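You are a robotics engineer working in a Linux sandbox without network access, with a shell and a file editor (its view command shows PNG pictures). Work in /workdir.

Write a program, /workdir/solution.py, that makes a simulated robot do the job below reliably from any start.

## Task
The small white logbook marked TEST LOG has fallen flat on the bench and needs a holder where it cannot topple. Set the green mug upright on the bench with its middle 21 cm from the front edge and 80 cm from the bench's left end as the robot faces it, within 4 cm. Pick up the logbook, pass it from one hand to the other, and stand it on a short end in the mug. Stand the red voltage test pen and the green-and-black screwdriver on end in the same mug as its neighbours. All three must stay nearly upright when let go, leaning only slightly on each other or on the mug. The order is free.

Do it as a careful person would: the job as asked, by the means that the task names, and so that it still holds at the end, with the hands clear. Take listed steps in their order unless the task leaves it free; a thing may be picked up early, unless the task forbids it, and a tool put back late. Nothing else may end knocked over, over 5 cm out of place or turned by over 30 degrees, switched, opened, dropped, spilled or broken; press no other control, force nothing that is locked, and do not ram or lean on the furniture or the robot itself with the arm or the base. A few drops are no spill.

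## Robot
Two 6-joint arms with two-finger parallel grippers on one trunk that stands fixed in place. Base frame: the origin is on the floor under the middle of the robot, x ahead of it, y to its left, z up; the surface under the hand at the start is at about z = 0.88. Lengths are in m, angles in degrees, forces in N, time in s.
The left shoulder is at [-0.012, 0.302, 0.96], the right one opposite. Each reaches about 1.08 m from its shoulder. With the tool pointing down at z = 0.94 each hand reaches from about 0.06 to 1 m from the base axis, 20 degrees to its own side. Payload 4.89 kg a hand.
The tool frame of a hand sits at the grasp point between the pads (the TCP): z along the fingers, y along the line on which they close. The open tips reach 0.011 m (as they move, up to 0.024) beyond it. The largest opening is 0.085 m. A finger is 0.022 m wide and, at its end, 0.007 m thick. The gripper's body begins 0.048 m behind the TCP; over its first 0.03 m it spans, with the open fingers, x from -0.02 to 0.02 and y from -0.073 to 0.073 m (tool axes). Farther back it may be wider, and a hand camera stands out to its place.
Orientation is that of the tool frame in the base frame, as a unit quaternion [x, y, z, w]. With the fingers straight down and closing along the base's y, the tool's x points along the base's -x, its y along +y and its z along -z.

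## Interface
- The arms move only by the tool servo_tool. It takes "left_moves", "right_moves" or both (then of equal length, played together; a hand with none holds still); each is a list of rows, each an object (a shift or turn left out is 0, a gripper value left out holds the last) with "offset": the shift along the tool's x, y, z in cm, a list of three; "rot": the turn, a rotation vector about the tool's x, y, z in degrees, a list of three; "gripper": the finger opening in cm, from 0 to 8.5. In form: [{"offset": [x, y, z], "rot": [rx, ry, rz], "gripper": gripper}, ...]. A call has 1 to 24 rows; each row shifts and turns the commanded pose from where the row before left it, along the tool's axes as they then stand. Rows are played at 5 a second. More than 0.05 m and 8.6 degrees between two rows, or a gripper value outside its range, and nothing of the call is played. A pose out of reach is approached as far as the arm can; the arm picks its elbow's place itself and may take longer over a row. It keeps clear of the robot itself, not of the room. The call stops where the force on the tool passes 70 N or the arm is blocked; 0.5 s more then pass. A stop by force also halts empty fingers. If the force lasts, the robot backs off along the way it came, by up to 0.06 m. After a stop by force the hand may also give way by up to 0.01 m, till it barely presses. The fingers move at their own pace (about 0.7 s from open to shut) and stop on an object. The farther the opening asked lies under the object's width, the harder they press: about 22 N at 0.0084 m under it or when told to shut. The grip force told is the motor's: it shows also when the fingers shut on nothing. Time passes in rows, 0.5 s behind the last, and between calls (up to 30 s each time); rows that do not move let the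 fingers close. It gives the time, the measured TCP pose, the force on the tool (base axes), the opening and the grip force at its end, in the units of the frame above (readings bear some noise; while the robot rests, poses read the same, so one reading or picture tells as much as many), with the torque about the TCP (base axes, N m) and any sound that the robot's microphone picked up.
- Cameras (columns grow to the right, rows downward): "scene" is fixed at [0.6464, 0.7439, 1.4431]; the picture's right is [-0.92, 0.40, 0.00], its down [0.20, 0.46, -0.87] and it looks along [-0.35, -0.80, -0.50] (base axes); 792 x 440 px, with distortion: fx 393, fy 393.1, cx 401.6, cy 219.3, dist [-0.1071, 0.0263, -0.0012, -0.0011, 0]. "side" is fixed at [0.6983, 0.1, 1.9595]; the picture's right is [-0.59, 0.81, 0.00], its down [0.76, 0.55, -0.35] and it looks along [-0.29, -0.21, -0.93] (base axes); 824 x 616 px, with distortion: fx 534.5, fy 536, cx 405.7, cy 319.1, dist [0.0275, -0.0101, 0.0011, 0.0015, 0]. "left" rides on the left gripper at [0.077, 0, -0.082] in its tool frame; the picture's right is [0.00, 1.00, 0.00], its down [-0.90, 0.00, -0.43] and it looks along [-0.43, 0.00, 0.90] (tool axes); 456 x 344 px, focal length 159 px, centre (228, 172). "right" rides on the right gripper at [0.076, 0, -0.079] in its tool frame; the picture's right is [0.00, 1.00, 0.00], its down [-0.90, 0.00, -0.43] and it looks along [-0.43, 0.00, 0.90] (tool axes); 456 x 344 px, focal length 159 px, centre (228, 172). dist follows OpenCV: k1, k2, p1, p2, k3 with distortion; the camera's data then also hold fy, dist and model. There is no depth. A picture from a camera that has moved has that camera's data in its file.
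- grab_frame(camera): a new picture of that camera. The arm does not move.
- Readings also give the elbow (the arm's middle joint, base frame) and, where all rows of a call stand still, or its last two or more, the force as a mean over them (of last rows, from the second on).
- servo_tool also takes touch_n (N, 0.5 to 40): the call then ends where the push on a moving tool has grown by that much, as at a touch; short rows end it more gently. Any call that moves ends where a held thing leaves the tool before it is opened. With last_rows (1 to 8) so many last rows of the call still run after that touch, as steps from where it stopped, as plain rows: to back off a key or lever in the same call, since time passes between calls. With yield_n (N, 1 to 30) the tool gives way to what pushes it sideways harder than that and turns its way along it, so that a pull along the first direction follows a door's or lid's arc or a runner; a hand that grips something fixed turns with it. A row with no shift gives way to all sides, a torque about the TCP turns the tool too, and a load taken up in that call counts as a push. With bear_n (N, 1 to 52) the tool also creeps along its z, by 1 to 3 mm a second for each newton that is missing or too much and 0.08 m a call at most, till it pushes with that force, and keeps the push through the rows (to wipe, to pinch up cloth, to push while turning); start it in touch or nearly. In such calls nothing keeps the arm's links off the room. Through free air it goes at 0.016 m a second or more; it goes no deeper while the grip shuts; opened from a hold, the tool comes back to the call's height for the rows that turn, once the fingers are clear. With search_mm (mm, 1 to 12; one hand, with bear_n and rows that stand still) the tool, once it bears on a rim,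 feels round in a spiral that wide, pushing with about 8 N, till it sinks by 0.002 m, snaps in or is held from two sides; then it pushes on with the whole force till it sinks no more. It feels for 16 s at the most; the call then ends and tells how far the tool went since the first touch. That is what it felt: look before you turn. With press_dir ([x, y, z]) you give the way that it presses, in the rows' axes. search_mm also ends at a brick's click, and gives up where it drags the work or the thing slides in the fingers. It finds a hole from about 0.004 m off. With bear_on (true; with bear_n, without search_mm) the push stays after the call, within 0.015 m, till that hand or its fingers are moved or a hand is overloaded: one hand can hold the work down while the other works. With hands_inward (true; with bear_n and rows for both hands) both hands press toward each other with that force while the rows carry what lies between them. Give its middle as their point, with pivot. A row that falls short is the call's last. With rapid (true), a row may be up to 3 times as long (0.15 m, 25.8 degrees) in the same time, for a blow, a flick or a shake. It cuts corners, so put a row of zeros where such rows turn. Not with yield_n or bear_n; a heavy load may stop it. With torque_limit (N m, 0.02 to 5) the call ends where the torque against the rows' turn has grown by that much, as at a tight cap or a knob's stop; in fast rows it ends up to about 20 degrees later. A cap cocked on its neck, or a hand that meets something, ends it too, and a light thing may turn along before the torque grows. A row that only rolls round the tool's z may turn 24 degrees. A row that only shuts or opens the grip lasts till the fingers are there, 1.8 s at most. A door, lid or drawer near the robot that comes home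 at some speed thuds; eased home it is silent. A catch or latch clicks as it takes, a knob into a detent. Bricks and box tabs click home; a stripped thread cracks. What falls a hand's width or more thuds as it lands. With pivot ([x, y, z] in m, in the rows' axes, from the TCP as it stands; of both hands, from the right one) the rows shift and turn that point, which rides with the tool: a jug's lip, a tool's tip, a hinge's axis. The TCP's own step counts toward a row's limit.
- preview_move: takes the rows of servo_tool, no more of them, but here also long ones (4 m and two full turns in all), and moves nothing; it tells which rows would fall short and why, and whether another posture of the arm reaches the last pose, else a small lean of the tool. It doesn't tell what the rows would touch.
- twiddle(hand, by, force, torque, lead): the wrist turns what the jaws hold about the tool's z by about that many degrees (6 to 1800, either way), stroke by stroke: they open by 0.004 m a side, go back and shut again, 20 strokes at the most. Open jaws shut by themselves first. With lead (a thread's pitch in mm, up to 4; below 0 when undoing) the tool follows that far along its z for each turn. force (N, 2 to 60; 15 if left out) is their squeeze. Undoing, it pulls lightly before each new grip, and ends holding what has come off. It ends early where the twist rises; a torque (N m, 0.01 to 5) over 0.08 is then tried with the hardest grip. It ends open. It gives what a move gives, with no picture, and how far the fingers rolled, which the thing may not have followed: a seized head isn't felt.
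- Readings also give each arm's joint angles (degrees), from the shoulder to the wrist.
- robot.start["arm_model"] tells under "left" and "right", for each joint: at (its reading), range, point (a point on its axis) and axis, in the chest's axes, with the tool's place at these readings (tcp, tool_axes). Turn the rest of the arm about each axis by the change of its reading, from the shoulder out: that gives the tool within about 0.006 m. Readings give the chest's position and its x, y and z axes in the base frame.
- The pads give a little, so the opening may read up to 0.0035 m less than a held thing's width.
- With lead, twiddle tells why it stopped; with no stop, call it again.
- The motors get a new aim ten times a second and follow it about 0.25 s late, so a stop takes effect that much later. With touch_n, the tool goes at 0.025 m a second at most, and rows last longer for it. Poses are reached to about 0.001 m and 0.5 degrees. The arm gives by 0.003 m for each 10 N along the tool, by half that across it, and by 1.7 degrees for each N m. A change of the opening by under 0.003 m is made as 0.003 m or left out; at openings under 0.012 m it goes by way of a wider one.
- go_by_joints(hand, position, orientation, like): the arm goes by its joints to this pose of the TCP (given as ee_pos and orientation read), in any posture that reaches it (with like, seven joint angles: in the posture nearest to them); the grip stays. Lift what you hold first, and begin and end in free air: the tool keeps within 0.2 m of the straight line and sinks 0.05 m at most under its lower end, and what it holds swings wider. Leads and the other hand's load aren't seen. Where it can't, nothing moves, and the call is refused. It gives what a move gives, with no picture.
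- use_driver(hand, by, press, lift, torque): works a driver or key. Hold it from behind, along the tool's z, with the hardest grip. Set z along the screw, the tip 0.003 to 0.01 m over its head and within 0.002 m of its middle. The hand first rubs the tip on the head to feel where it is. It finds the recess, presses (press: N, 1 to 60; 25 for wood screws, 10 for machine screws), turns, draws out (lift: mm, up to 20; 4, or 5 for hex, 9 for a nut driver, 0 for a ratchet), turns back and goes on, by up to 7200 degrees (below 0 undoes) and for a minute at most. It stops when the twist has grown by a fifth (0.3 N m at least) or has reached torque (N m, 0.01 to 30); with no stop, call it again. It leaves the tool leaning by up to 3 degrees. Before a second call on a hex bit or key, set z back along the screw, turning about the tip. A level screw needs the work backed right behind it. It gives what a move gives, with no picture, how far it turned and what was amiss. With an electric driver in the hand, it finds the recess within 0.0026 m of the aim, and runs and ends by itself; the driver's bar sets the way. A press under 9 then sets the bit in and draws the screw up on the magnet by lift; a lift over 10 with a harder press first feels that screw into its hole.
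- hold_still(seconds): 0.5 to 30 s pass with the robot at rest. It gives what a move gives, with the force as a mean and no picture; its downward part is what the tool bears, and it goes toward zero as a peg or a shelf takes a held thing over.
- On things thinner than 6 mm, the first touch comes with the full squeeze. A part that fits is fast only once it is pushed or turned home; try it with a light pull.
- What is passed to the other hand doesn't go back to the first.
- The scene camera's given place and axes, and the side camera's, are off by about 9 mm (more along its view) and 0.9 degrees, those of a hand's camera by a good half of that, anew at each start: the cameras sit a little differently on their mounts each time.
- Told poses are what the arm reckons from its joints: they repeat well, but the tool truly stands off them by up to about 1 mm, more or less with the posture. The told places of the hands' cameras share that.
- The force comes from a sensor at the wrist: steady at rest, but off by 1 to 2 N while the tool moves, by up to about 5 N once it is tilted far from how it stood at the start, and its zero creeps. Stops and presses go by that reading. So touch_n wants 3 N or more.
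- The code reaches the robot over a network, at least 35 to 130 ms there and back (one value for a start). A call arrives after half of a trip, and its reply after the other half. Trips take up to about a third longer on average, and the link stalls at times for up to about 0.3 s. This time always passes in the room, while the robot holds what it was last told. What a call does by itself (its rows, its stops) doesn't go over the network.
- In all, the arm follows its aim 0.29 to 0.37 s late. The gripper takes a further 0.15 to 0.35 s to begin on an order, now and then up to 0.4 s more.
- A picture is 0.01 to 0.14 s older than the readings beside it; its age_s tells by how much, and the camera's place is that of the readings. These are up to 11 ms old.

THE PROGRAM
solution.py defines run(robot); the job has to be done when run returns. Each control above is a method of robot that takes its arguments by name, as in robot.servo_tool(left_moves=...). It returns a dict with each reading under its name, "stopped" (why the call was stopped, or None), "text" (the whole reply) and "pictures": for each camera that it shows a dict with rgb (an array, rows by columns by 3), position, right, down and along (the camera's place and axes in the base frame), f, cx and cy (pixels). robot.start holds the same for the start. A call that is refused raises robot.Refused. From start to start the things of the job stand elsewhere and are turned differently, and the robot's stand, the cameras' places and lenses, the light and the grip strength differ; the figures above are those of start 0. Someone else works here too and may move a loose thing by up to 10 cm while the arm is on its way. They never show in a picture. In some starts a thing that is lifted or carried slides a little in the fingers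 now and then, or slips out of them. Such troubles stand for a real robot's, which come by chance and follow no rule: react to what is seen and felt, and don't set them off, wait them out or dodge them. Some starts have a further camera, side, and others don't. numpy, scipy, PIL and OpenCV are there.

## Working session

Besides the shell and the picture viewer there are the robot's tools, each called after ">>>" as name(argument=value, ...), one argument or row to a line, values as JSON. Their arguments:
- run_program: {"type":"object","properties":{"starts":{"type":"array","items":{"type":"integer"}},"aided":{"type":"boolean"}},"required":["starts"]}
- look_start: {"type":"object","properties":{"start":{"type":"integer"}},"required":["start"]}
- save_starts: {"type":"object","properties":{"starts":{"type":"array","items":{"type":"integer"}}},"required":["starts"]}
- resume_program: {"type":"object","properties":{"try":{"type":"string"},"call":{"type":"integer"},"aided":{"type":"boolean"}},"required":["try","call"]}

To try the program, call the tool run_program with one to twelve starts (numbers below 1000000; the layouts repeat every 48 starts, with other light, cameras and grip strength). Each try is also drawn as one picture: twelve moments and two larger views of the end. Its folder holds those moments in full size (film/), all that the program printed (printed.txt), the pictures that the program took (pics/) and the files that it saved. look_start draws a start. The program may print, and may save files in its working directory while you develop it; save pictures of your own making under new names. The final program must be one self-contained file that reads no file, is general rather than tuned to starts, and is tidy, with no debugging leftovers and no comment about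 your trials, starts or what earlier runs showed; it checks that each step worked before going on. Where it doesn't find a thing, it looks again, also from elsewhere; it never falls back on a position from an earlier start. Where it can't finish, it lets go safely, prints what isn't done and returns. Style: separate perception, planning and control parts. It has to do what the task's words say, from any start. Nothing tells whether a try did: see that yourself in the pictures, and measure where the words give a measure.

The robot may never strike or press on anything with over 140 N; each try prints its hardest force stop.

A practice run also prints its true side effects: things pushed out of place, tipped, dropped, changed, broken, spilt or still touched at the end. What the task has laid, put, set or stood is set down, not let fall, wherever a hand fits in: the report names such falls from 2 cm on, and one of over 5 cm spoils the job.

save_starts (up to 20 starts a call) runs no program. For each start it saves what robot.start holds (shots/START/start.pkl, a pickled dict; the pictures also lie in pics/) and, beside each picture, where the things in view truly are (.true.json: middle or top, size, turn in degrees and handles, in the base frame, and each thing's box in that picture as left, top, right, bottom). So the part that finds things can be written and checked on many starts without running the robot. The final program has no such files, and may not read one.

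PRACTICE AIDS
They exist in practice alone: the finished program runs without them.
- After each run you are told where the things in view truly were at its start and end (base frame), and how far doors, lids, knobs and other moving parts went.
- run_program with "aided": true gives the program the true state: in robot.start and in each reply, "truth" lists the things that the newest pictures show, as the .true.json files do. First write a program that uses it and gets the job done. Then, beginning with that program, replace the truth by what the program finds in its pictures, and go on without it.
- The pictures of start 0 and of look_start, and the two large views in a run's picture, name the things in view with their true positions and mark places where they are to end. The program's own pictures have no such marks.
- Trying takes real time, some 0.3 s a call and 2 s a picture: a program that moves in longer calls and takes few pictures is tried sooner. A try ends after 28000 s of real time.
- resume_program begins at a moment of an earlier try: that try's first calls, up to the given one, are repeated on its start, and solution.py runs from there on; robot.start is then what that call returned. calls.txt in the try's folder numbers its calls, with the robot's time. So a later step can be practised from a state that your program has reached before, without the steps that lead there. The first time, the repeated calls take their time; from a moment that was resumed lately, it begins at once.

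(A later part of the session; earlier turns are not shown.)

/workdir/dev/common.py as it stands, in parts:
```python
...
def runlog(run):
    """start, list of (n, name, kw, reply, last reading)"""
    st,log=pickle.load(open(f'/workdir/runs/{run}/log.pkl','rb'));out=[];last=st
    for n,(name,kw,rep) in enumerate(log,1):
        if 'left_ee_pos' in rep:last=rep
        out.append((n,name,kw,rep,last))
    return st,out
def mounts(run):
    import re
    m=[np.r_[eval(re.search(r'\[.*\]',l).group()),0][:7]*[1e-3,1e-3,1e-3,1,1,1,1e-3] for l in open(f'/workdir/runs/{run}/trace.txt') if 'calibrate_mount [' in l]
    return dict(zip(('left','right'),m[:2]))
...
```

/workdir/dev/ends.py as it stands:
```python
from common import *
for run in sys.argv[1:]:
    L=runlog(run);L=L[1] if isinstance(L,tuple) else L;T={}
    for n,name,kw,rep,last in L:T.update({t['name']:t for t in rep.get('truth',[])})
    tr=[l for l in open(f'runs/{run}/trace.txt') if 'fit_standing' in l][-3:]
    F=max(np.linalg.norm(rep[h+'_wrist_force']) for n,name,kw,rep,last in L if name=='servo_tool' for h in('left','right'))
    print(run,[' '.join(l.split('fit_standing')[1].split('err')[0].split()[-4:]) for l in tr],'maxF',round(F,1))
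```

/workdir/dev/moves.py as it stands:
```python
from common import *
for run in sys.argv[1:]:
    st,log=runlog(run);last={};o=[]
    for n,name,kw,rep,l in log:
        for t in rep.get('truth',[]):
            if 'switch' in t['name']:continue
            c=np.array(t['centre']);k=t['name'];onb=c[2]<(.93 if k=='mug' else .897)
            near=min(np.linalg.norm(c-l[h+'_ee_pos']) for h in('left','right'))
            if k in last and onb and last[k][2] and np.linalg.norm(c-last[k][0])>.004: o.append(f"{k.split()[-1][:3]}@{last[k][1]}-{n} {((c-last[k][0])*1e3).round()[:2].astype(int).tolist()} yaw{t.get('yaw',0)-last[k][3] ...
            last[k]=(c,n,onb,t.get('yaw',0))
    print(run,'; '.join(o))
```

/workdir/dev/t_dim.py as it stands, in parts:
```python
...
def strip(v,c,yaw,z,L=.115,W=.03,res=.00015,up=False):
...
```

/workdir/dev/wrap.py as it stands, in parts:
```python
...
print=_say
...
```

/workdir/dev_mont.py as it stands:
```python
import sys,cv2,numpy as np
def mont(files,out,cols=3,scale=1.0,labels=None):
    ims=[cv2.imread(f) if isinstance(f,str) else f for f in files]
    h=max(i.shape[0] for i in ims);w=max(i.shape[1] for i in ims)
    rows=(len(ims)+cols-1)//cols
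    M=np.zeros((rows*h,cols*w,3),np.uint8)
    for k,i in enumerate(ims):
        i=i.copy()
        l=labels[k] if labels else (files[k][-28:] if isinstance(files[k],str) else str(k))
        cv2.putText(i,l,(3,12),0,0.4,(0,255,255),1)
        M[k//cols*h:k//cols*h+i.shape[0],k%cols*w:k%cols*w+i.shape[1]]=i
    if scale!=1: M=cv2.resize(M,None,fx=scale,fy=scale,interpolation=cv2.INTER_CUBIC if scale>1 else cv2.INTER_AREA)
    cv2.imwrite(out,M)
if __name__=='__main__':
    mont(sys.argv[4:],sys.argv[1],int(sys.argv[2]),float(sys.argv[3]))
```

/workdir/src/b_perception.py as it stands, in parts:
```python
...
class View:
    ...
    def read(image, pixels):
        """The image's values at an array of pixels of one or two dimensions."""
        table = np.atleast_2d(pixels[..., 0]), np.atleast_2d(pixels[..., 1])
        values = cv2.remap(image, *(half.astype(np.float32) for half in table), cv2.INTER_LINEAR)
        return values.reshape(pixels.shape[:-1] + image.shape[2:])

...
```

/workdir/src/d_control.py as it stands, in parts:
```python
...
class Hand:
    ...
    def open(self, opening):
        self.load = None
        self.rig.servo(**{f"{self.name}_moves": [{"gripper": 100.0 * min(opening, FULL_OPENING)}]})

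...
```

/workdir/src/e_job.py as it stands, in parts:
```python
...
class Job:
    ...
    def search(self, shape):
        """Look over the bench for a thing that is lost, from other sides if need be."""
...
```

>>> run_program(
  starts=[1009,2019,3029,4039,5049,6061,7071,8083,9094,10104,11117,12131],
  aided=true,
)

```text
start 1009: the program ran to its end; ended at 313 s after 149 calls; force stops 0; side effects: none; picture: runs/017_start1009/film.png
truly, at the start (base frame, m): mug middle [0.503, -0.262, 0.927], turned -175.0 degrees; repair bench top top [0.78, -0.05, 0.88], turned -90.0 degrees; fire test logbook middle [0.584, 0.335, 0.886], turned 59.0 degrees; voltage test pen middle [0.781, 0.253, 0.888], turned 60.0 degrees; cross screwdriver middle [0.441, 0.066, 0.895], turned 114.0 degrees
truly, at the end (base frame, m): mug middle [0.596, 0.047, 0.927], turned -172.0 degrees; repair bench top top [0.78, -0.05, 0.88], turned -90.0 degrees; fire test logbook middle [0.622, 0.049, 0.957], turned 19.0 degrees; voltage test pen middle [0.606, 0.069, 0.955], turned -95.0 degrees; cross screwdriver middle [0.596, 0.033, 0.988], turned -134.0 degrees; penlight cell middle [0.55, 0.61, 0.886], turned 170.0 degrees; remote battery bay spring contact middle [0.566, 0.68, 0.908], slid to -0.0 (shut 0.0, open 0.008); guest room remote middle [0.59, 0.68, 0.892], turned -90.0 degrees
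truly, parts that move: remote battery bay spring contact slides from 0 (shut) to 8 (open) mm: -0 at the start, -0 to -0 on the way, -0 at the end; guest room remote power key slides from 0 (shut) to 3 (open) mm: -0 at the start, -0 to -0 on the way, -0 at the end; guest room smoke alarm test key slides from 0 (shut) to 3 (open) mm: -0 at the start, -0 to -0 on the way, -0 at the end; remote tester switch turns from -20 (shut) to 20 (open) degrees: -20 at the start, -20 to -20 on the way, -20 at the end; smoke alarm battery bay spring contact slides from 0 (shut) to 6 (open) mm: -0 at the start, -0 to -0 on the way, -0 at the end; guest room hair dryer reset key slides from 0 (shut) to 3 (open) mm: -0 at the start, -0 to -0 on the way, -0 at the end; hair dryer fan turns from 0 (shut) to 360 (open) degrees: 0 at the start, 0 to 0 on the way, 0 at the end; voltage test pen switch turns from -20 (shut) to 20 (open) degrees: -20 at the start, -20 to -19.8 on the way, -19.8 at the end
calls 149 time 312.7

start 2019: the program ran to its end; ended at 370 s after 186 calls; force stops 0; side effects: none; picture: runs/017_start2019/film.png
truly, at the start (base frame, m): mug middle [0.411, -0.317, 0.927], turned 177.0 degrees; repair bench top top [0.68, 0.0, 0.88], turned -90.0 degrees; fire test logbook middle [0.469, 0.371, 0.886], turned 174.0 degrees; voltage test pen middle [0.503, 0.209, 0.888], turned -20.0 degrees; cross screwdriver middle [0.367, 0.154, 0.895], turned -75.0 degrees; cable lug middle [0.65, -0.114, 0.886], turned 99.0 degrees; cable lug middle [0.695, -0.102, 0.886], turned 92.0 degrees; voltage test pen switch middle [0.456, 0.226, 0.899], turned to -20.0 degrees (shut -20.0, open 20.0); crimping lever middle [0.883, -0.124, 1.143], turned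 to -0.0 degrees (shut 0.0, open 75.0); cartridge fuse middle [0.69, 0.05, 0.89], turned 98.0 degrees; cable lug middle [0.74, -0.09, 0.886], turned 85.0 degrees
truly, at the end (base frame, m): mug middle [0.494, 0.102, 0.927], turned 176.0 degrees; repair bench top top [0.68, 0.0, 0.88], turned -90.0 degrees; fire test logbook middle [0.52, 0.101, 0.957], turned -176.0 degrees; voltage test pen middle [0.504, 0.121, 0.955], turned -94.0 degrees; cross screwdriver middle [0.495, 0.091, 0.988], turned -178.0 degrees; amber bulb middle [0.68, -0.48, 0.938], turned 90.0 degrees; daylight bulb middle [0.68, -0.56, 0.938], turned 90.0 degrees; dead battery tub middle [0.597, -0.615, 0.918], turned 90.0 degrees; penlight cell middle [0.45, 0.66, 0.886], turned 170.0 degrees; guest room smoke alarm test key middle [0.635, 0.6, 0.911], slid to -0.0 (shut 0.0, open 0.003); warm white bulb middle [0.68, -0.64, 0.938], turned 90.0 degrees; smoke alarm battery bay spring contact middle [0.682, 0.575, 0.921], slid to -0.0 (shut 0.0, open 0.006); voltage test pen switch middle [0.494, 0.125, 1.004], turned to -19.8 degrees (shut -20.0, open 20.0); guest room remote middle [0.49, 0.73, 0.892], turned -90.0 degrees; bulb holding block middle [0.68, -0.56, 0.894], turned 90.0 degrees; guest room smoke alarm middle [0.67, 0.6, 0.899], turned -90.0 degrees
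truly, parts that move: voltage test pen switch turns from -20 (shut) to 20 (open) degrees: -20 at the start, -20 to -19.8 on the way, -19.8 at the end; crimping lever turns from 0 (shut) to 75 (open) degrees: -0 at the start, -0 to -0 on the way, -0 at the end; guest room smoke alarm test key slides from 0 (shut) to 3 (open) mm: -0 at the start, -0 to -0 on the way, -0 at the end; smoke alarm battery bay spring contact slides from 0 (shut) to 6 (open) mm: -0 at the start, -0 to -0 on the way, -0 at the end; remote battery bay spring contact slides from 0 (shut) to 8 (open) mm: -0 at the start, -0 to -0 on the way, -0 at the end; counting scale sample key slides from 0 (shut) to 3 (open) mm: -0 at the start, -0 to -0 on the way, -0 at the end; guest room remote power key slides from 0 (shut) to 3 (open) mm: -0 at the start, -0 to -0 on the way, -0 at the end; guest room hair dryer reset key slides from 0 (shut) to 3 (open) mm: -0 at the start, -0 to -0 on the way, -0 at the end
Setback: the logbook has slipped out of the fingers.
calls 186 time 370.0

start 3029: the program ran to its end; ended at 342 s after 161 calls; force stops 0; side effects: none; picture: runs/017_start3029/film.png
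truly, at the start (base frame, m): mug middle [0.571, -0.546, 0.927], turned 36.0 degrees; repair bench top top [0.73, -0.1, 0.88], turned -90.0 degrees; fire test logbook middle [0.4, 0.238, 0.886], turned -106.0 degrees; voltage test pen middle [0.686, 0.308, 0.888], turned -107.0 degrees; cross screwdriver middle [0.485, -0.213, 0.895], turned 154.0 degrees; cartridge fuse middle [0.69, 0.007, 0.89], turned 78.0 degrees; cartridge fuse middle [0.7, -0.093, 0.89], turned 98.0 degrees; cable lug middle [0.7, -0.214, 0.886], turned 99.0 degrees
truly, at the end (base frame, m): mug middle [0.576, 0.006, 0.927], turned 35.0 degrees; repair bench top top [0.73, -0.1, 0.88], turned -90.0 degrees; fire test logbook middle [0.57, -0.004, 0.957], turned 26.0 degrees; voltage test pen middle [0.554, 0.017, 0.955], turned -96.0 degrees; cross screwdriver middle [0.543, -0.013, 0.988], turned -180.0 degrees; penlight cell middle [0.5, 0.56, 0.886], turned 170.0 degrees; remote battery bay spring contact middle [0.516, 0.63, 0.908], slid to -0.0 (shut 0.0, open 0.008); guest room remote middle [0.54, 0.63, 0.892], turned -90.0 degrees; guest room remote power key middle [0.608, 0.63, 0.899], slid to -0.0 (shut 0.0, open 0.003); guest room smoke alarm test key middle [0.685, 0.5, 0.911], slid to -0.0 (shut 0.0, open 0.003); remote tester switch middle [0.572, 0.725, 0.919], turned to -20.0 degrees (shut -20.0, open 20.0); amber bulb middle [0.73, -0.58, 0.938], turned 90.0 degrees; sponge middle [0.46, 0.745, 0.896]; smoke alarm battery bay spring contact middle [0.732, 0.475, 0.921], slid to -0.0 (shut 0.0, open 0.006)
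truly, parts that move: remote battery bay spring contact slides from 0 (shut) to 8 (open) mm: -0 at the start, -0 to -0 on the way, -0 at the end; guest room remote power key slides from 0 (shut) to 3 (open) mm: -0 at the start, -0 to -0 on the way, -0 at the end; remote tester switch turns from -20 (shut) to 20 (open) degrees: -20 at the start, -20 to -20 on the way, -20 at the end; guest room smoke alarm test key slides from 0 (shut) to 3 (open) mm: -0 at the start, -0 to -0 on the way, -0 at the end; smoke alarm battery bay spring contact slides from 0 (shut) to 6 (open) mm: -0 at the start, -0 to -0 on the way, -0 at the end; voltage test pen switch turns from -20 (shut) to 20 (open) degrees: -20 at the start, -20 to -19.8 on the way, -19.8 at the end; guest room hair dryer reset key slides from 0 (shut) to 3 (open) mm: -0 at the start, -0 to -0 on the way, -0 at the end; fuse tester switch turns from -20 (shut) to 20 (open) degrees: -20 at the start, -20 to -20 on the way, -20 at the end
calls 161 time 341.8

start 4039: the program ran to its end; ended at 312 s after 149 calls; force stops 0; side effects: none; picture: runs/017_start4039/film.png
truly, at the start (base frame, m): mug middle [0.536, -0.351, 0.927], turned -79.0 degrees; repair bench top top [0.78, 0.0, 0.88], turned -90.0 degrees; fire test logbook middle [0.659, 0.393, 0.886], turned 179.0 degrees; voltage test pen middle [0.603, 0.277, 0.888], turned -104.0 degrees; cross screwdriver middle [0.432, 0.105, 0.895], turned 96.0 degrees
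truly, at the end (base frame, m): mug middle [0.615, 0.082, 0.927], turned -77.0 degrees; repair bench top top [0.78, 0.0, 0.88], turned -90.0 degrees; fire test logbook middle [0.621, 0.1, 0.957], turned -1.0 degrees; voltage test pen middle [0.603, 0.119, 0.955], turned -97.0 degrees; cross screwdriver middle [0.598, 0.083, 0.989], turned -101.0 degrees; penlight cell middle [0.55, 0.66, 0.886], turned 170.0 degrees; remote battery bay spring contact middle [0.566, 0.73, 0.908], slid to -0.0 (shut 0.0, open 0.008)
truly, parts that move: remote battery bay spring contact slides from 0 (shut) to 8 (open) mm: -0 at the start, -0 to -0 on the way, -0 at the end; guest room smoke alarm test key slides from 0 (shut) to 3 (open) mm: -0 at the start, -0 to -0 on the way, -0 at the end; smoke alarm battery bay spring contact slides from 0 (shut) to 6 (open) mm: -0 at the start, -0 to -0 on the way, -0 at the end; voltage test pen switch turns from -20 (shut) to 20 (open) degrees: -20 at the start, -20 to -19.8 on the way, -19.8 at the end; guest room hair dryer reset key slides from 0 (shut) to 3 (open) mm: -0 at the start, -0 to -0 on the way, -0 at the end; guest room remote power key slides from 0 (shut) to 3 (open) mm: -0 at the start, -0 to -0 on the way, -0 at the end; remote tester switch turns from -20 (shut) to 20 (open) degrees: -20 at the start, -20 to -20 on the way, -20 at the end; fuse tester switch turns from -20 (shut) to 20 (open) degrees: -20 at the start, -20 to -20 on the way, -20 at the end
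calls 149 time 311.8

start 5049: the program ran to its end; ended at 312 s after 150 calls; force stops 0; side effects: none; picture: runs/017_start5049/film.png
truly, at the start (base frame, m): mug middle [0.467, -0.508, 0.927], turned -138.0 degrees; repair bench top top [0.68, -0.1, 0.88], turned -90.0 degrees; fire test logbook middle [0.374, 0.142, 0.886], turned -98.0 degrees; voltage test pen middle [0.438, 0.349, 0.888], turned 12.0 degrees; cross screwdriver middle [0.334, -0.173, 0.895], turned 81.0 degrees; cartridge fuse middle [0.65, 0.015, 0.89], turned 98.0 degrees; cartridge fuse middle [0.64, 0.115, 0.89], turned 78.0 degrees; fuse tester switch middle [0.725, 0.01, 0.915], turned to -20.0 degrees (shut -20.0, open 20.0); amber bulb middle [0.68, -0.58, 0.938], turned 90.0 degrees; sleeved wire splice middle [0.675, -0.42, 0.883], turned 85.0 degrees; fuse tester clips spring contact middle [0.77, 0.016, 0.923], slid to -0.0 (shut 0.0, open 0.007); fuse tester middle [0.75, 0.055, 0.9], turned -90.0 degrees; sleeved wire splice middle [0.72, -0.43, 0.883], turned 94.0 degrees; voltage test pen switch middle [0.39, 0.338, 0.899], turned to -20.0 degrees (shut -20.0, open 20.0); cable lug middle [0.65, -0.214, 0.886], turned 99.0 degrees; daylight bulb middle [0.68, -0.66, 0.938], turned 90.0 degrees
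truly, at the end (base frame, m): mug middle [0.497, -0.009, 0.927], turned -142.0 degrees; repair bench top top [0.68, -0.1, 0.88], turned -90.0 degrees; fire test logbook middle [0.521, 0.002, 0.957], turned -149.0 degrees; voltage test pen middle [0.504, 0.023, 0.955], turned -93.0 degrees; cross screwdriver middle [0.494, -0.007, 0.988], turned -180.0 degrees; penlight cell middle [0.45, 0.56, 0.886], turned 170.0 degrees; guest room remote middle [0.49, 0.63, 0.892], turned -90.0 degrees; guest room smoke alarm test key middle [0.635, 0.5, 0.911], slid to -0.0 (shut 0.0, open 0.003); amber bulb middle [0.68, -0.58, 0.938], turned 90.0 degrees; smoke alarm battery bay spring contact middle [0.682, 0.475, 0.921], slid to -0.0 (shut 0.0, open 0.006); guest room smoke alarm middle [0.67, 0.5, 0.899], turned -90.0 degrees; daylight bulb middle [0.68, -0.66, 0.938], turned 90.0 degrees; sponge middle [0.41, 0.745, 0.896]; dead battery tub middle [0.597, -0.715, 0.918], turned 90.0 degrees; sleeved wire splice middle [0.675, -0.42, 0.883], turned 85.0 degrees; remote tester middle [0.55, 0.74, 0.897], turned -90.0 degrees
truly, parts that move: fuse tester switch turns from -20 (shut) to 20 (open) degrees: -20 at the start, -20 to -20 on the way, -20 at the end; fuse tester clips spring contact slides from 0 (shut) to 7 (open) mm: -0 at the start, -0 to -0 on the way, -0 at the end; voltage test pen switch turns from -20 (shut) to 20 (open) degrees: -20 at the start, -20 to -19.8 on the way, -19.8 at the end; battery drawer slides from 0 (shut) to 360 (open) mm: 0 at the start, 0 to 0 on the way, 0 at the end; guest room smoke alarm test key slides from 0 (shut) to 3 (open) mm: -0 at the start, -0 to -0 on the way, -0 at the end; smoke alarm battery bay spring contact slides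 from 0 (shut) to 6 (open) mm: -0 at the start, -0 to -0 on the way, -0 at the end; counting scale sample key slides from 0 (shut) to 3 (open) mm: -0 at the start, -0 to -0 on the way, -0 at the end; counting scale zero key slides from 0 (shut) to 3 (open) mm: -0 at the start, -0 to -0 on the way, -0 at the end
calls 150 time 312.1

start 6061: the program ran to its end; ended at 351 s after 164 calls; force stops 0; side effects: none; picture: runs/017_start6061/film.png
truly, at the start (base frame, m): mug middle [0.381, -0.172, 0.927], turned -90.0 degrees; repair bench top top [0.73, 0.0, 0.88], turned -90.0 degrees; fire test logbook middle [0.52, 0.542, 0.886], turned -136.0 degrees; voltage test pen middle [0.584, 0.26, 0.888], turned -30.0 degrees; cross screwdriver middle [0.43, -0.018, 0.895], turned 16.0 degrees; voltage test pen switch middle [0.54, 0.285, 0.899], turned to -20.0 degrees (shut -20.0, open 20.0); cable lug middle [0.7, -0.114, 0.886], turned 99.0 degrees; cable lug middle [0.745, -0.102, 0.886], turned 92.0 degrees
truly, at the end (base frame, m): mug middle [0.561, 0.084, 0.927], turned -92.0 degrees; repair bench top top [0.73, 0.0, 0.88], turned -90.0 degrees; fire test logbook middle [0.571, 0.102, 0.957], turned 89.0 degrees; voltage test pen middle [0.554, 0.123, 0.955], turned -92.0 degrees; cross screwdriver middle [0.547, 0.084, 0.989], turned -103.0 degrees; left hinge screw head middle [0.39, -0.705, 0.935], turned to 0.0 degrees (shut 0.0, open 360.0); penlight cell middle [0.5, 0.66, 0.886], turned 170.0 degrees; middle hinge screw head middle [0.39, -0.76, 0.935], turned to 0.0 degrees (shut 0.0, open 360.0); dead battery tub middle [0.647, -0.615, 0.918], turned 90.0 degrees; amber bulb middle [0.73, -0.48, 0.938], turned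 90.0 degrees; remote battery bay spring contact middle [0.516, 0.73, 0.908], slid to -0.0 (shut 0.0, open 0.008); daylight bulb middle [0.73, -0.56, 0.938], turned 90.0 degrees; guest room smoke alarm test key middle [0.685, 0.6, 0.911], slid to -0.0 (shut 0.0, open 0.003); voltage test pen switch middle [0.544, 0.127, 1.004], turned to -19.8 degrees (shut -20.0, open 20.0); guest room remote middle [0.54, 0.73, 0.892], turned -90.0 degrees
truly, parts that move: voltage test pen switch turns from -20 (shut) to 20 (open) degrees: -20 at the start, -20 to -19.8 on the way, -19.8 at the end; left hinge screw head turns from 0 (shut) to 360 (open) degrees: 0 at the start, 0 to 0 on the way, 0 at the end; middle hinge screw head turns from 0 (shut) to 360 (open) degrees: 0 at the start, 0 to 0 on the way, 0 at the end; guest room smoke alarm test key slides from 0 (shut) to 3 (open) mm: -0 at the start, -0 to -0 on the way, -0 at the end; remote battery bay spring contact slides from 0 (shut) to 8 (open) mm: -0 at the start, -0 to -0 on the way, -0 at the end; guest room hair dryer reset key slides from 0 (shut) to 3 (open) mm: -0 at the start, -0 to -0 on the way, -0 at the end; guest room remote power key slides from 0 (shut) to 3 (open) mm: -0 at the start, -0 to -0 on the way, -0 at the end; counting scale sample key slides from 0 (shut) to 3 (open) mm: -0 at the start, -0 to -0 on the way, -0 at the end
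calls 164 time 351.3

start 7071: the program ran to its end; ended at 348 s after 164 calls; force stops 0; side effects: none; picture: runs/017_start7071/film.png
truly, at the start (base frame, m): mug middle [0.53, -0.174, 0.927], turned 166.0 degrees; repair bench top top [0.73, -0.1, 0.88], turned -90.0 degrees; fire test logbook middle [0.484, 0.195, 0.886], turned 129.0 degrees; voltage test pen middle [0.599, 0.331, 0.888], turned -179.0 degrees; cross screwdriver middle [0.378, -0.221, 0.895], turned -83.0 degrees; voltage test pen switch middle [0.649, 0.332, 0.899], turned to -20.0 degrees (shut -20.0, open 20.0); cartridge fuse middle [0.69, 0.077, 0.89], turned 78.0 degrees
truly, at the end (base frame, m): mug middle [0.545, 0.007, 0.927], turned 165.0 degrees; repair bench top top [0.73, -0.1, 0.88], turned -90.0 degrees; fire test logbook middle [0.572, 0.002, 0.957], turned -8.0 degrees; voltage test pen middle [0.555, 0.023, 0.955], turned -95.0 degrees; cross screwdriver middle [0.545, -0.007, 0.988], turned 177.0 degrees; penlight cell middle [0.5, 0.56, 0.886], turned 170.0 degrees; guest room remote middle [0.54, 0.63, 0.892], turned -90.0 degrees; guest room smoke alarm test key middle [0.685, 0.5, 0.911], slid to -0.0 (shut 0.0, open 0.003); sponge middle [0.46, 0.745, 0.896]; amber bulb middle [0.73, -0.58, 0.938], turned 90.0 degrees; smoke alarm battery bay spring contact middle [0.732, 0.475, 0.921], slid to -0.0 (shut 0.0, open 0.006)
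truly, parts that move: voltage test pen switch turns from -20 (shut) to 20 (open) degrees: -20 at the start, -20 to -19.8 on the way, -19.8 at the end; remote battery bay spring contact slides from 0 (shut) to 8 (open) mm: -0 at the start, -0 to -0 on the way, -0 at the end; guest room smoke alarm test key slides from 0 (shut) to 3 (open) mm: -0 at the start, -0 to -0 on the way, -0 at the end; smoke alarm battery bay spring contact slides from 0 (shut) to 6 (open) mm: -0 at the start, -0 to -0 on the way, -0 at the end; guest room remote power key slides from 0 (shut) to 3 (open) mm: -0 at the start, -0 to -0 on the way, -0 at the end; counting scale sample key slides from 0 (shut) to 3 (open) mm: -0 at the start, -0 to -0 on the way, -0 at the end; remote tester switch turns from -20 (shut) to 20 (open) degrees: -20 at the start, -20 to -20 on the way, -20 at the end; guest room hair dryer reset key slides from 0 (shut) to 3 (open) mm: -0 at the start, -0 to -0 on the way, -0 at the end
Setback: the mug is no longer where it was.
calls 164 time 347.5

start 8083: the program ran to its end; ended at 463 s after 224 calls; force stops 0; side effects: none; picture: runs/017_start8083/film.png
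truly, at the start (base frame, m): mug middle [0.596, -0.001, 0.927], turned 102.0 degrees; repair bench top top [0.73, -0.05, 0.88], turned -90.0 degrees; fire test logbook middle [0.454, 0.511, 0.886], turned 93.0 degrees; voltage test pen middle [0.538, 0.365, 0.888], turned -13.0 degrees; cross screwdriver middle [0.411, 0.061, 0.895], turned 93.0 degrees; voltage test pen switch middle [0.49, 0.376, 0.899], turned to -20.0 degrees (shut -20.0, open 20.0)
truly, at the end (base frame, m): mug middle [0.559, 0.065, 0.927], turned 101.0 degrees; repair bench top top [0.73, -0.05, 0.88], turned -90.0 degrees; fire test logbook middle [0.572, 0.047, 0.957], turned 0.0 degrees; voltage test pen middle [0.556, 0.068, 0.955], turned -94.0 degrees; cross screwdriver middle [0.549, 0.03, 0.989], turned -102.0 degrees; penlight cell middle [0.5, 0.61, 0.886], turned 170.0 degrees; guest room remote middle [0.54, 0.68, 0.892], turned -90.0 degrees; amber bulb middle [0.73, -0.53, 0.938], turned 90.0 degrees; guest room smoke alarm test key middle [0.685, 0.55, 0.911], slid to -0.0 (shut 0.0, open 0.003); guest room remote power key middle [0.608, 0.68, 0.899], slid to -0.0 (shut 0.0, open 0.003); dead battery tub middle [0.647, -0.665, 0.918], turned 90.0 degrees; daylight bulb middle [0.73, -0.61, 0.938], turned 90.0 degrees; smoke alarm battery bay spring contact middle [0.732, 0.525, 0.921], slid to -0.0 (shut 0.0, open 0.006)
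truly, parts that move: voltage test pen switch turns from -20 (shut) to 20 (open) degrees: -20 at the start, -20 to -19.8 on the way, -19.8 at the end; guest room smoke alarm test key slides from 0 (shut) to 3 (open) mm: -0 at the start, -0 to -0 on the way, -0 at the end; guest room remote power key slides from 0 (shut) to 3 (open) mm: -0 at the start, -0 to -0 on the way, -0 at the end; smoke alarm battery bay spring contact slides from 0 (shut) to 6 (open) mm: -0 at the start, -0 to -0 on the way, -0 at the end; counting scale sample key slides from 0 (shut) to 3 (open) mm: -0 at the start, -0 to -0 on the way, -0 at the end; remote tester switch turns from -20 (shut) to 20 (open) degrees: -20 at the start, -20 to -20 on the way, -20 at the end; guest room hair dryer reset key slides from 0 (shut) to 3 (open) mm: -0 at the start, -0 to -0 on the way, -0 at the end; remote battery bay spring contact slides from 0 (shut) to 8 (open) mm: -0 at the start, -0 to -0 on the way, -0 at the end
Setback: the logbook has slipped out of the fingers.
Setback: the logbook has slipped out of the fingers.
Setback: the screwdriver has slipped out of the fingers.
calls 224 time 463.1

start 9094: the program ran to its end; ended at 357 s after 160 calls; force stops 0; side effects: none; picture: runs/017_start9094/film.png
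truly, at the start (base frame, m): mug middle [0.585, -0.338, 0.927], turned -16.0 degrees; repair bench top top [0.73, -0.1, 0.88], turned -90.0 degrees; fire test logbook middle [0.403, 0.087, 0.886], turned 113.0 degrees; voltage test pen middle [0.684, 0.236, 0.888], turned 60.0 degrees; cross screwdriver middle [0.485, -0.166, 0.895], turned -131.0 degrees; voltage test pen switch middle [0.659, 0.193, 0.899], turned to -20.0 degrees (shut -20.0, open 20.0); cartridge fuse middle [0.69, 0.076, 0.89], turned 78.0 degrees; cartridge fuse middle [0.7, -0.024, 0.89], turned 98.0 degrees
truly, at the end (base frame, m): mug middle [0.577, -0.007, 0.927], turned -15.0 degrees; repair bench top top [0.73, -0.1, 0.88], turned -90.0 degrees; fire test logbook middle [0.569, -0.002, 0.957], turned -165.0 degrees; voltage test pen middle [0.553, 0.018, 0.955], turned -93.0 degrees; cross screwdriver middle [0.542, -0.013, 0.988], turned -179.0 degrees; penlight cell middle [0.5, 0.56, 0.886], turned 170.0 degrees; remote battery bay spring contact middle [0.516, 0.63, 0.908], slid to -0.0 (shut 0.0, open 0.008); guest room remote middle [0.54, 0.63, 0.892], turned -90.0 degrees; guest room remote power key middle [0.608, 0.63, 0.899], slid to -0.0 (shut 0.0, open 0.003); guest room smoke alarm test key middle [0.685, 0.5, 0.911], slid to -0.0 (shut 0.0, open 0.003); amber bulb middle [0.73, -0.58, 0.938], turned 90.0 degrees; sponge middle [0.46, 0.745, 0.896]; left hinge screw head middle [0.39, -0.805, 0.935], turned to 0.0 degrees (shut 0.0, open 360.0); smoke alarm battery bay spring contact middle [0.732, 0.475, 0.921], slid to -0.0 (shut 0.0, open 0.006)
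truly, parts that move: voltage test pen switch turns from -20 (shut) to 20 (open) degrees: -20 at the start, -20 to -19.8 on the way, -19.8 at the end; left hinge screw head turns from 0 (shut) to 360 (open) degrees: 0 at the start, 0 to 0 on the way, 0 at the end; remote battery bay spring contact slides from 0 (shut) to 8 (open) mm: -0 at the start, -0 to -0 on the way, -0 at the end; guest room remote power key slides from 0 (shut) to 3 (open) mm: -0 at the start, -0 to -0 on the way, -0 at the end; remote tester switch turns from -20 (shut) to 20 (open) degrees: -20 at the start, -20 to -20 on the way, -20 at the end; guest room smoke alarm test key slides from 0 (shut) to 3 (open) mm: -0 at the start, -0 to -0 on the way, -0 at the end; smoke alarm battery bay spring contact slides from 0 (shut) to 6 (open) mm: -0 at the start, -0 to -0 on the way, -0 at the end; guest room hair dryer reset key slides from 0 (shut) to 3 (open) mm: -0 at the start, -0 to -0 on the way, -0 at the end
calls 160 time 356.6

start 10104: the program ran to its end; ended at 358 s after 171 calls; force stops 0; side effects: none; picture: runs/017_start10104/film.png
truly, at the start (base frame, m): mug middle [0.51, -0.508, 0.927], turned 156.0 degrees; repair bench top top [0.78, -0.05, 0.88], turned -90.0 degrees; fire test logbook middle [0.521, 0.373, 0.886], turned 135.0 degrees; voltage test pen middle [0.624, 0.187, 0.888], turned 164.0 degrees; cross screwdriver middle [0.562, -0.129, 0.895], turned 138.0 degrees; voltage test pen switch middle [0.671, 0.173, 0.899], turned to -20.0 degrees (shut -20.0, open 20.0); cartridge fuse middle [0.74, 0.069, 0.89], turned 78.0 degrees
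truly, at the end (base frame, m): mug middle [0.596, 0.056, 0.927], turned 157.0 degrees; repair bench top top [0.78, -0.05, 0.88], turned -90.0 degrees; fire test logbook middle [0.621, 0.049, 0.957], turned -3.0 degrees; voltage test pen middle [0.596, 0.063, 0.954], turned 25.0 degrees; cross screwdriver middle [0.598, 0.033, 0.989], turned -98.0 degrees; penlight cell middle [0.55, 0.61, 0.886], turned 170.0 degrees; left hinge screw head middle [0.44, -0.755, 0.935], turned to 0.0 degrees (shut 0.0, open 360.0); remote battery bay spring contact middle [0.566, 0.68, 0.908], slid to -0.0 (shut 0.0, open 0.008); guest room remote middle [0.59, 0.68, 0.892], turned -90.0 degrees
truly, parts that move: voltage test pen switch turns from -20 (shut) to 20 (open) degrees: -20 at the start, -20 to -19.8 on the way, -19.8 at the end; left hinge screw head turns from 0 (shut) to 360 (open) degrees: 0 at the start, 0 to 0 on the way, 0 at the end; middle hinge screw head turns from 0 (shut) to 360 (open) degrees: 0 at the start, 0 to 0 on the way, 0 at the end; remote battery bay spring contact slides from 0 (shut) to 8 (open) mm: -0 at the start, -0 to -0 on the way, -0 at the end; guest room remote power key slides from 0 (shut) to 3 (open) mm: -0 at the start, -0 to -0 on the way, -0 at the end; guest room smoke alarm test key slides from 0 (shut) to 3 (open) mm: -0 at the start, -0 to -0 on the way, -0 at the end; smoke alarm battery bay spring contact slides from 0 (shut) to 6 (open) mm: -0 at the start, -0 to -0 on the way, -0 at the end; counting scale sample key slides from 0 (shut) to 3 (open) mm: -0 at the start, -0 to -0 on the way, -0 at the end
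calls 171 time 358.1

start 11117: the program ran to its end; ended at 327 s after 150 calls; force stops 0; side effects: none; picture: runs/017_start11117/film.png
truly, at the start (base frame, m): mug middle [0.553, -0.123, 0.927], turned 175.0 degrees; repair bench top top [0.73, -0.05, 0.88], turned -90.0 degrees; fire test logbook middle [0.499, 0.351, 0.886], turned 2.0 degrees; voltage test pen middle [0.666, 0.286, 0.888], turned 126.0 degrees; cross screwdriver middle [0.429, -0.138, 0.895], turned 102.0 degrees; cable lug middle [0.7, -0.164, 0.886], turned 99.0 degrees; cable lug middle [0.745, -0.152, 0.886], turned 92.0 degrees; cartridge fuse middle [0.733, 0.0, 0.89], turned 98.0 degrees
truly, at the end (base frame, m): mug middle [0.545, 0.052, 0.927], turned 176.0 degrees; repair bench top top [0.73, -0.05, 0.88], turned -90.0 degrees; fire test logbook middle [0.571, 0.051, 0.957], turned 169.0 degrees; voltage test pen middle [0.555, 0.069, 0.955], turned -8.0 degrees; cross screwdriver middle [0.547, 0.041, 0.988], turned 178.0 degrees; amber bulb middle [0.73, -0.53, 0.938], turned 90.0 degrees; dead battery tub middle [0.647, -0.665, 0.918], turned 90.0 degrees; daylight bulb middle [0.73, -0.61, 0.938], turned 90.0 degrees
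truly, parts that move: guest room smoke alarm test key slides from 0 (shut) to 3 (open) mm: -0 at the start, -0 to -0 on the way, -0 at the end; smoke alarm battery bay spring contact slides from 0 (shut) to 6 (open) mm: -0 at the start, -0 to -0 on the way, -0 at the end; guest room hair dryer reset key slides from 0 (shut) to 3 (open) mm: -0 at the start, -0 to -0 on the way, -0 at the end; guest room remote power key slides from 0 (shut) to 3 (open) mm: -0 at the start, -0 to -0 on the way, -0 at the end; counting scale sample key slides from 0 (shut) to 3 (open) mm: -0 at the start, -0 to -0 on the way, -0 at the end; counting scale zero key slides from 0 (shut) to 3 (open) mm: -0 at the start, -0 to -0 on the way, -0 at the end; remote tester switch turns from -20 (shut) to 20 (open) degrees: -20 at the start, -20 to -20 on the way, -20 at the end; voltage test pen switch turns from -20 (shut) to 20 (open) degrees: -20 at the start, -20 to -19.8 on the way, -19.8 at the end
calls 150 time 327.2

start 12131: the program ran to its end; ended at 347 s after 164 calls; force stops 0; side effects: none; picture: runs/017_start12131/film.png
truly, at the start (base frame, m): mug middle [0.578, -0.218, 0.927], turned 124.0 degrees; repair bench top top [0.73, 0.0, 0.88], turned -90.0 degrees; fire test logbook middle [0.405, 0.136, 0.886], turned -111.0 degrees; voltage test pen middle [0.545, 0.298, 0.888], turned -62.0 degrees; cross screwdriver middle [0.405, -0.164, 0.895], turned 85.0 degrees; voltage test pen switch middle [0.521, 0.342, 0.899], turned to -20.0 degrees (shut -20.0, open 20.0)
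truly, at the end (base frame, m): mug middle [0.553, 0.11, 0.927], turned 128.0 degrees; repair bench top top [0.73, 0.0, 0.88], turned -90.0 degrees; fire test logbook middle [0.573, 0.096, 0.957], turned 0.0 degrees; voltage test pen middle [0.558, 0.116, 0.955], turned -94.0 degrees; cross screwdriver middle [0.551, 0.079, 0.989], turned -101.0 degrees; penlight cell middle [0.5, 0.66, 0.886], turned 170.0 degrees; dead battery tub middle [0.647, -0.615, 0.918], turned 90.0 degrees; amber bulb middle [0.73, -0.48, 0.938], turned 90.0 degrees; daylight bulb middle [0.73, -0.56, 0.938], turned 90.0 degrees; guest room smoke alarm test key middle [0.685, 0.6, 0.911], slid to -0.0 (shut 0.0, open 0.003); guest room remote middle [0.54, 0.73, 0.892], turned -90.0 degrees; voltage test pen switch middle [0.547, 0.121, 1.004], turned to -19.8 degrees (shut -20.0, open 20.0)
truly, parts that move: voltage test pen switch turns from -20 (shut) to 20 (open) degrees: -20 at the start, -20 to -19.8 on the way, -19.8 at the end; guest room smoke alarm test key slides from 0 (shut) to 3 (open) mm: -0 at the start, -0 to -0 on the way, -0 at the end; smoke alarm battery bay spring contact slides from 0 (shut) to 6 (open) mm: -0 at the start, -0 to -0 on the way, -0 at the end; remote battery bay spring contact slides from 0 (shut) to 8 (open) mm: -0 at the start, -0 to -0 on the way, -0 at the end; guest room remote power key slides from 0 (shut) to 3 (open) mm: -0 at the start, -0 to -0 on the way, -0 at the end; guest room hair dryer reset key slides from 0 (shut) to 3 (open) mm: -0 at the start, -0 to -0 on the way, -0 at the end; counting scale sample key slides from 0 (shut) to 3 (open) mm: -0 at the start, -0 to -0 on the way, -0 at the end; remote tester switch turns from -20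 (shut) to 20 (open) degrees: -20 at the start, -20 to -20 on the way, -20 at the end
Setback: the mug is no longer where it was.
calls 164 time 346.5
```

```bash
cd /workdir; R=$(ls -d runs/017_* | xargs -n1 basename); python3 dev/moves.py $R | awk 'NF>1' | cut -c1-250; python3 dev/ends.py $R; for r in 017_start2019 017_start8083; do grep -B2 "slipped" runs/$r/trace.txt | cut -c1-110; done; for r in 017_start7071 017_start12131; do grep -B4 "no longer" runs/$r/trace.txt | cut -c1-110; done
```

```text
017_start12131 mug@38-39 [-71, -29] yaw5 d0.14
017_start7071 mug@36-37 [-60, 72] yaw-2 d0.17
017_start8083 log@60-61 [0, -5] yaw0 d0.08; log@84-85 [2, -7] yaw2 d0.08; scr@176-177 [2, 11] yaw1 d0.07
017_start1009 ['sup 0.90 lean 0.8', 'sup 1.00 lean 4.0', 'sup 0.88 lean 5.0'] maxF 4.3
017_start10104 ['sup 0.96 lean 0.6', 'sup 0.97 lean 12.1', 'sup 0.95 lean 5.6'] maxF 3.5
017_start11117 ['sup 0.76 lean 0.4', 'sup 0.82 lean 1.6', 'sup 0.86 lean 0.9'] maxF 4.2
017_start12131 ['sup 0.90 lean 1.0', 'sup 0.70 lean 4.6', 'sup 0.97 lean 4.7'] maxF 3.5
017_start2019 ['sup 0.93 lean 0.5', 'sup 0.98 lean 4.3', 'sup 0.86 lean 1.3'] maxF 3.4
017_start3029 ['sup 0.84 lean 0.3', 'sup 0.65 lean 5.0', 'sup 0.93 lean 0.1'] maxF 3.8
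017_start4039 ['sup 0.86 lean 0.3', 'sup 0.88 lean 4.3', 'sup 0.88 lean 5.5'] maxF 4.4
017_start5049 ['sup 0.86 lean 0.6', 'sup 0.65 lean 4.8', 'sup 0.91 lean 0.2'] maxF 3.4
017_start6061 ['sup 0.85 lean 0.3', 'sup 0.72 lean 5.5', 'sup 0.97 lean 4.6'] maxF 4.5
017_start7071 ['sup 0.88 lean 0.5', 'sup 0.67 lean 5.0', 'sup 0.97 lean 0.4'] maxF 8.7
017_start8083 ['sup 0.90 lean 0.0', 'sup 1.00 lean 3.9', 'sup 0.89 lean 5.3'] maxF 8.7
017_start9094 ['sup 0.89 lean 0.2', 'sup 0.68 lean 4.9', 'sup 0.94 lean 0.3'] maxF 4.3
60 t105 L close_on<take<fetch [0.522, 0.367, 0.902] w59.8 F[-0.5, 0.3, -0.2] 
61 t106 L move<take<fetch [0.522, 0.366, 0.952] w43.2 F[0.1, 0.3, -0.5] stopped in row 4 (left hand): the held
   Setback: the logbook has slipped out of the fingers.
60 t109 L close_on<take<fetch [0.457, 0.459, 0.903] w60.1 F[-1.9, -0.3, -1.3] 
61 t110 L move<take<fetch [0.457, 0.459, 0.953] w22.0 F[-1.5, -0.4, -2.3] stopped in row 4 (left hand): the he
   Setback: the logbook has slipped out of the fingers.
--
84 t157 L close_on<take<fetch [0.457, 0.454, 0.902] w60.1 F[-2.4, -1.3, -1.4] 
85 t158 L move<take<fetch [0.457, 0.454, 0.952] w44.8 F[-1.7, -0.8, -2.6] stopped in row 4 (left hand): the he
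   Setback: the logbook has slipped out of the fingers.
--
176 t360 L close_on<take<fetch [0.411, 0.094, 0.908] w6.0 F[0.8, -0.1, 3.7] 
177 t362 L move<take<fetch [0.41, 0.094, 0.958] w0.0 F[1.4, 0.8, 2.6] stopped in row 4 (left hand): the held t
   Setback: the screwdriver has slipped out of the fingers.
     find screwdriver err [1.2, 1.3, 0.2] true tilt 0 yaw -83.0 age 0 cpu 2.3
39 t73 R travel<take<place_mug [0.556, -0.143, 1.041] w31.9 F[0.2, 0.5, -0.1] 
40 grab_frame {'camera': 'right'} look<look_again<take
     find mug None cpu 0.0
   Setback: the mug is no longer where it was.
     find screwdriver err [0.5, -1.1, 0.3] true tilt 0 yaw 85.0 age 0 cpu 2.2
39 t73 R travel<take<place_mug [0.591, -0.269, 1.042] w32.0 F[0.4, 0.1, 0.0] 
40 grab_frame {'camera': 'right'} look<look_again<take
     find mug None cpu 0.0
   Setback: the mug is no longer where it was.
```

```bash
cd /workdir; grep "fit_standing\|fit_held" runs/017_start10104/trace.txt | cut -c1-150; python3 - <<'EOF'
import sys;sys.path.insert(0,'dev')
from common import *
import re
L=runlog('017_start10104');L=L[1] if isinstance(L,tuple) else L
prev=None
for n,name,kw,rep,last in L:
    T={t['name']:t for t in rep.get('truth',[])}
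    if 'voltage test pen' in T and T['voltage test pen']['centre'][2]>.93 and abs(T['voltage test pen']['centre'][2]-.955)<.004:
        c=T['voltage test pen']['centre']
        if c!=prev: print(n,c,T['voltage test pen']['yaw'],T['voltage test pen']['tilt'],[l for l in open('runs/017_start10104/trace.txt') if l.startswith(f'{n} ')][0][:70].strip())
        prev=c
leans=[]
for f in glob.glob('runs/*/trace.txt'):
    t=[l for l in open(f) if 'fit_standing' in l][-3:]
    if len(t)==3 and 'screwdriver' in t[2]: leans.append([float(re.search(r'lean (\S+)',l)[1]) for l in t])
A=np.array(leans);print(len(A),np.sort(A,0)[-6:].T)
EOF
```

```text
     fit_held logbook sup 0.95 lean 87.5 change [-6.7, -0.0, 0.1] [0.1, -2.6, -0.0] err [-0.4, 0.4, -1.7] true tilt 3 yaw -90.0 age 0 cpu 0.3
     fit_held logbook sup 0.72 lean 0.4 change [-1.8, 0.8, 5.6] [-0.3, -0.5, -0.1] err [1.0, 0.5, -0.5] true tilt 91 yaw -171.0 age 0 cpu 0.3
     fit_standing logbook sup 0.92 lean 0.6 err [-0.7, -0.3, -0.6] true tilt 90 yaw 174.0 age 0 cpu 0.0
     fit_held test pen sup 0.96 lean 3.8 change [-7.2, 0.3, -1.0] [-0.0, -3.7, -0.1] err [-0.6, 0.7, 0.3] true tilt 93 yaw -6.0 age 0 cpu 0.3
     fit_standing logbook sup 0.93 lean 0.7 err [-0.2, 0.9, -0.5] true tilt 89 yaw 1.0 age 0 cpu 0.0
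     fit_standing test pen sup 0.98 lean 6.7 err [0.2, 0.6, -1.3] true tilt 88 yaw -104.0 age 0 cpu 0.0
     fit_held screwdriver sup 0.84 lean 2.2 change [0.5, 0.3, -0.1] [-0.1, 1.9, -0.1] err [1.4, -0.3, -1.1] true tilt 90 yaw 155.0 age 0 cpu 0.6
     fit_standing logbook sup 0.96 lean 0.6 err [-0.3, 0.8, -0.6] true tilt 90 yaw -3.0 age 0 cpu 0.0
     fit_standing test pen sup 0.97 lean 12.1 err [1.5, 2.9, -1.0] true tilt 97 yaw 25.0 age 0 cpu 0.6
     fit_standing screwdriver sup 0.95 lean 5.6 err [3.6, -0.7, -0.7] true tilt 91 yaw -98.0 age 0 cpu 0.0
119 [0.602, 0.058, 0.955] -109.0 90 119 t246 L feel<lower_into_mug<stand_in_mug [0.583, 0.058, 1.014] w20.
122 [0.607, 0.068, 0.955] -116.0 87 122 t254 L feel<lower_into_mug<stand_in_mug [0.591, 0.074, 1.015] w20.
123 [0.606, 0.069, 0.955] -104.0 88 123 t255 L open<stand_in_mug<stand [0.591, 0.074, 1.015] w34.0 F[1.3,
157 [0.605, 0.067, 0.955] -90.0 90 157 t330 L feel<lower_into_mug<stand_in_mug [0.582, 0.041, 1.021] w6.0
158 [0.605, 0.068, 0.955] -91.0 90 158 t331 L feel<lower_into_mug<stand_in_mug [0.582, 0.042, 1.026] w6.0
159 [0.605, 0.067, 0.954] -9.0 90 159 t335 L feel<lower_into_mug<stand_in_mug [0.585, 0.03, 1.025] w6.0
161 [0.605, 0.068, 0.955] -91.0 90 161 t338 L open<stand_in_mug<stand [0.585, 0.03, 1.022] w30.0 F[1.7, -
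162 [0.596, 0.063, 0.954] 25.0 97 162 t340 L feel<back_off<stand_in_mug [0.561, 0.028, 1.046] w30.0 F[1.
59 [[ 1.2  1.2  1.3  1.5  1.6  2.6]
 [ 6.4  6.8  7.6  8.1  8.4 12.1]
 [ 5.2  5.3  5.4  5.5  5.5  5.6]]
```

```bash
cd /workdir; cat > dev/pen_push.py <<'EOF'
from common import *
import re
for run in sys.argv[1:]:
    tr=open(f'runs/{run}/trace.txt').read().split('\n')
    op=[l for l in tr if 'open<stand_in_mug' in l][-1];k=int(op.split()[0]);h=op.split()[2]
    L=runlog(run);L=L[1] if isinstance(L,tuple) else L;P={};Sd={}
    for n,name,kw,rep,last in L:
        for t in rep.get('truth',[]):
            if t['name']=='voltage test pen':P[n]=np.array(t['centre'])
            if t['name']=='cross screwdriver':Sd[n]=np.array(t['centre'])
    at=lambda D,n:D[max(m for m in D if m<=n)]
    f=lambda v:str(np.round(v[:2]*1e3).astype(int).tolist()).replace(' ','')
    print(run[9:],h,'pen',f(at(P,k-1)-at(P,k-9)),f(at(P,k)-at(P,k-1)),f(at(P,k+3)-at(P,k)),'scr',f(at(Sd,k+3)-at(Sd,k-1)),end=' | ')
EOF
python3 dev/pen_push.py $(ls -d runs/016_* runs/017_* | xargs -n1 basename)
```

```text
30 R pen [-2,-1] [0,0] [0,0] scr [-3,0] | 31 R pen [0,1] [0,0] [0,0] scr [-3,8] | 34 R pen [0,-2] [0,0] [0,0] scr [-5,1] | 35 R pen [0,-2] [0,1] [0,-1] scr [-3,8] | 36 R pen [1,1] [0,0] [0,0] scr [-4,7] | 37 R pen [-4,-2] [1,0] [-1,0] scr [-4,7] | 38 R pen [1,1] [0,0] [0,0] scr [-2,0] | 39 R pen [1,0] [0,0] [0,0] scr [-5,7] | 59 L pen [0,0] [0,0] [0,0] scr [0,1] | 64 R pen [-1,0] [0,0] [0,0] scr [-5,7] | 67 L pen [0,-3] [0,4] [0,0] scr [-4,8] | 76 L pen [1,0] [0,0] [0,0] scr [-4,8] | 1009 L pen [0,0] [-1,-1] [0,0] scr [-5,1] | 10104 L pen [-1,-2] [0,1] [-9,-5] scr [-1,0] | 11117 R pen [1,-2] [0,0] [-1,0] scr [-3,7] | 12131 R pen [1,0] [0,0] [0,0] scr [0,0] | 2019 L pen [0,0] [0,0] [0,0] scr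 [-4,8] | 3029 R pen [-1,0] [0,0] [0,0] scr [-5,8] | 4039 L pen [1,0] [0,0] [0,0] scr [0,0] | 5049 R pen [1,1] [0,0] [0,0] scr [-5,8] | 6061 R pen [0,1] [0,0] [0,0] scr [-1,-1] | 7071 R pen [-1,0] [0,0] [0,0] scr [-3,8] | 8083 L pen [0,1] [0,0] [0,0] scr [0,0] | 9094 R pen [0,0] [0,0] [0,0] scr [-5,7] | 
```

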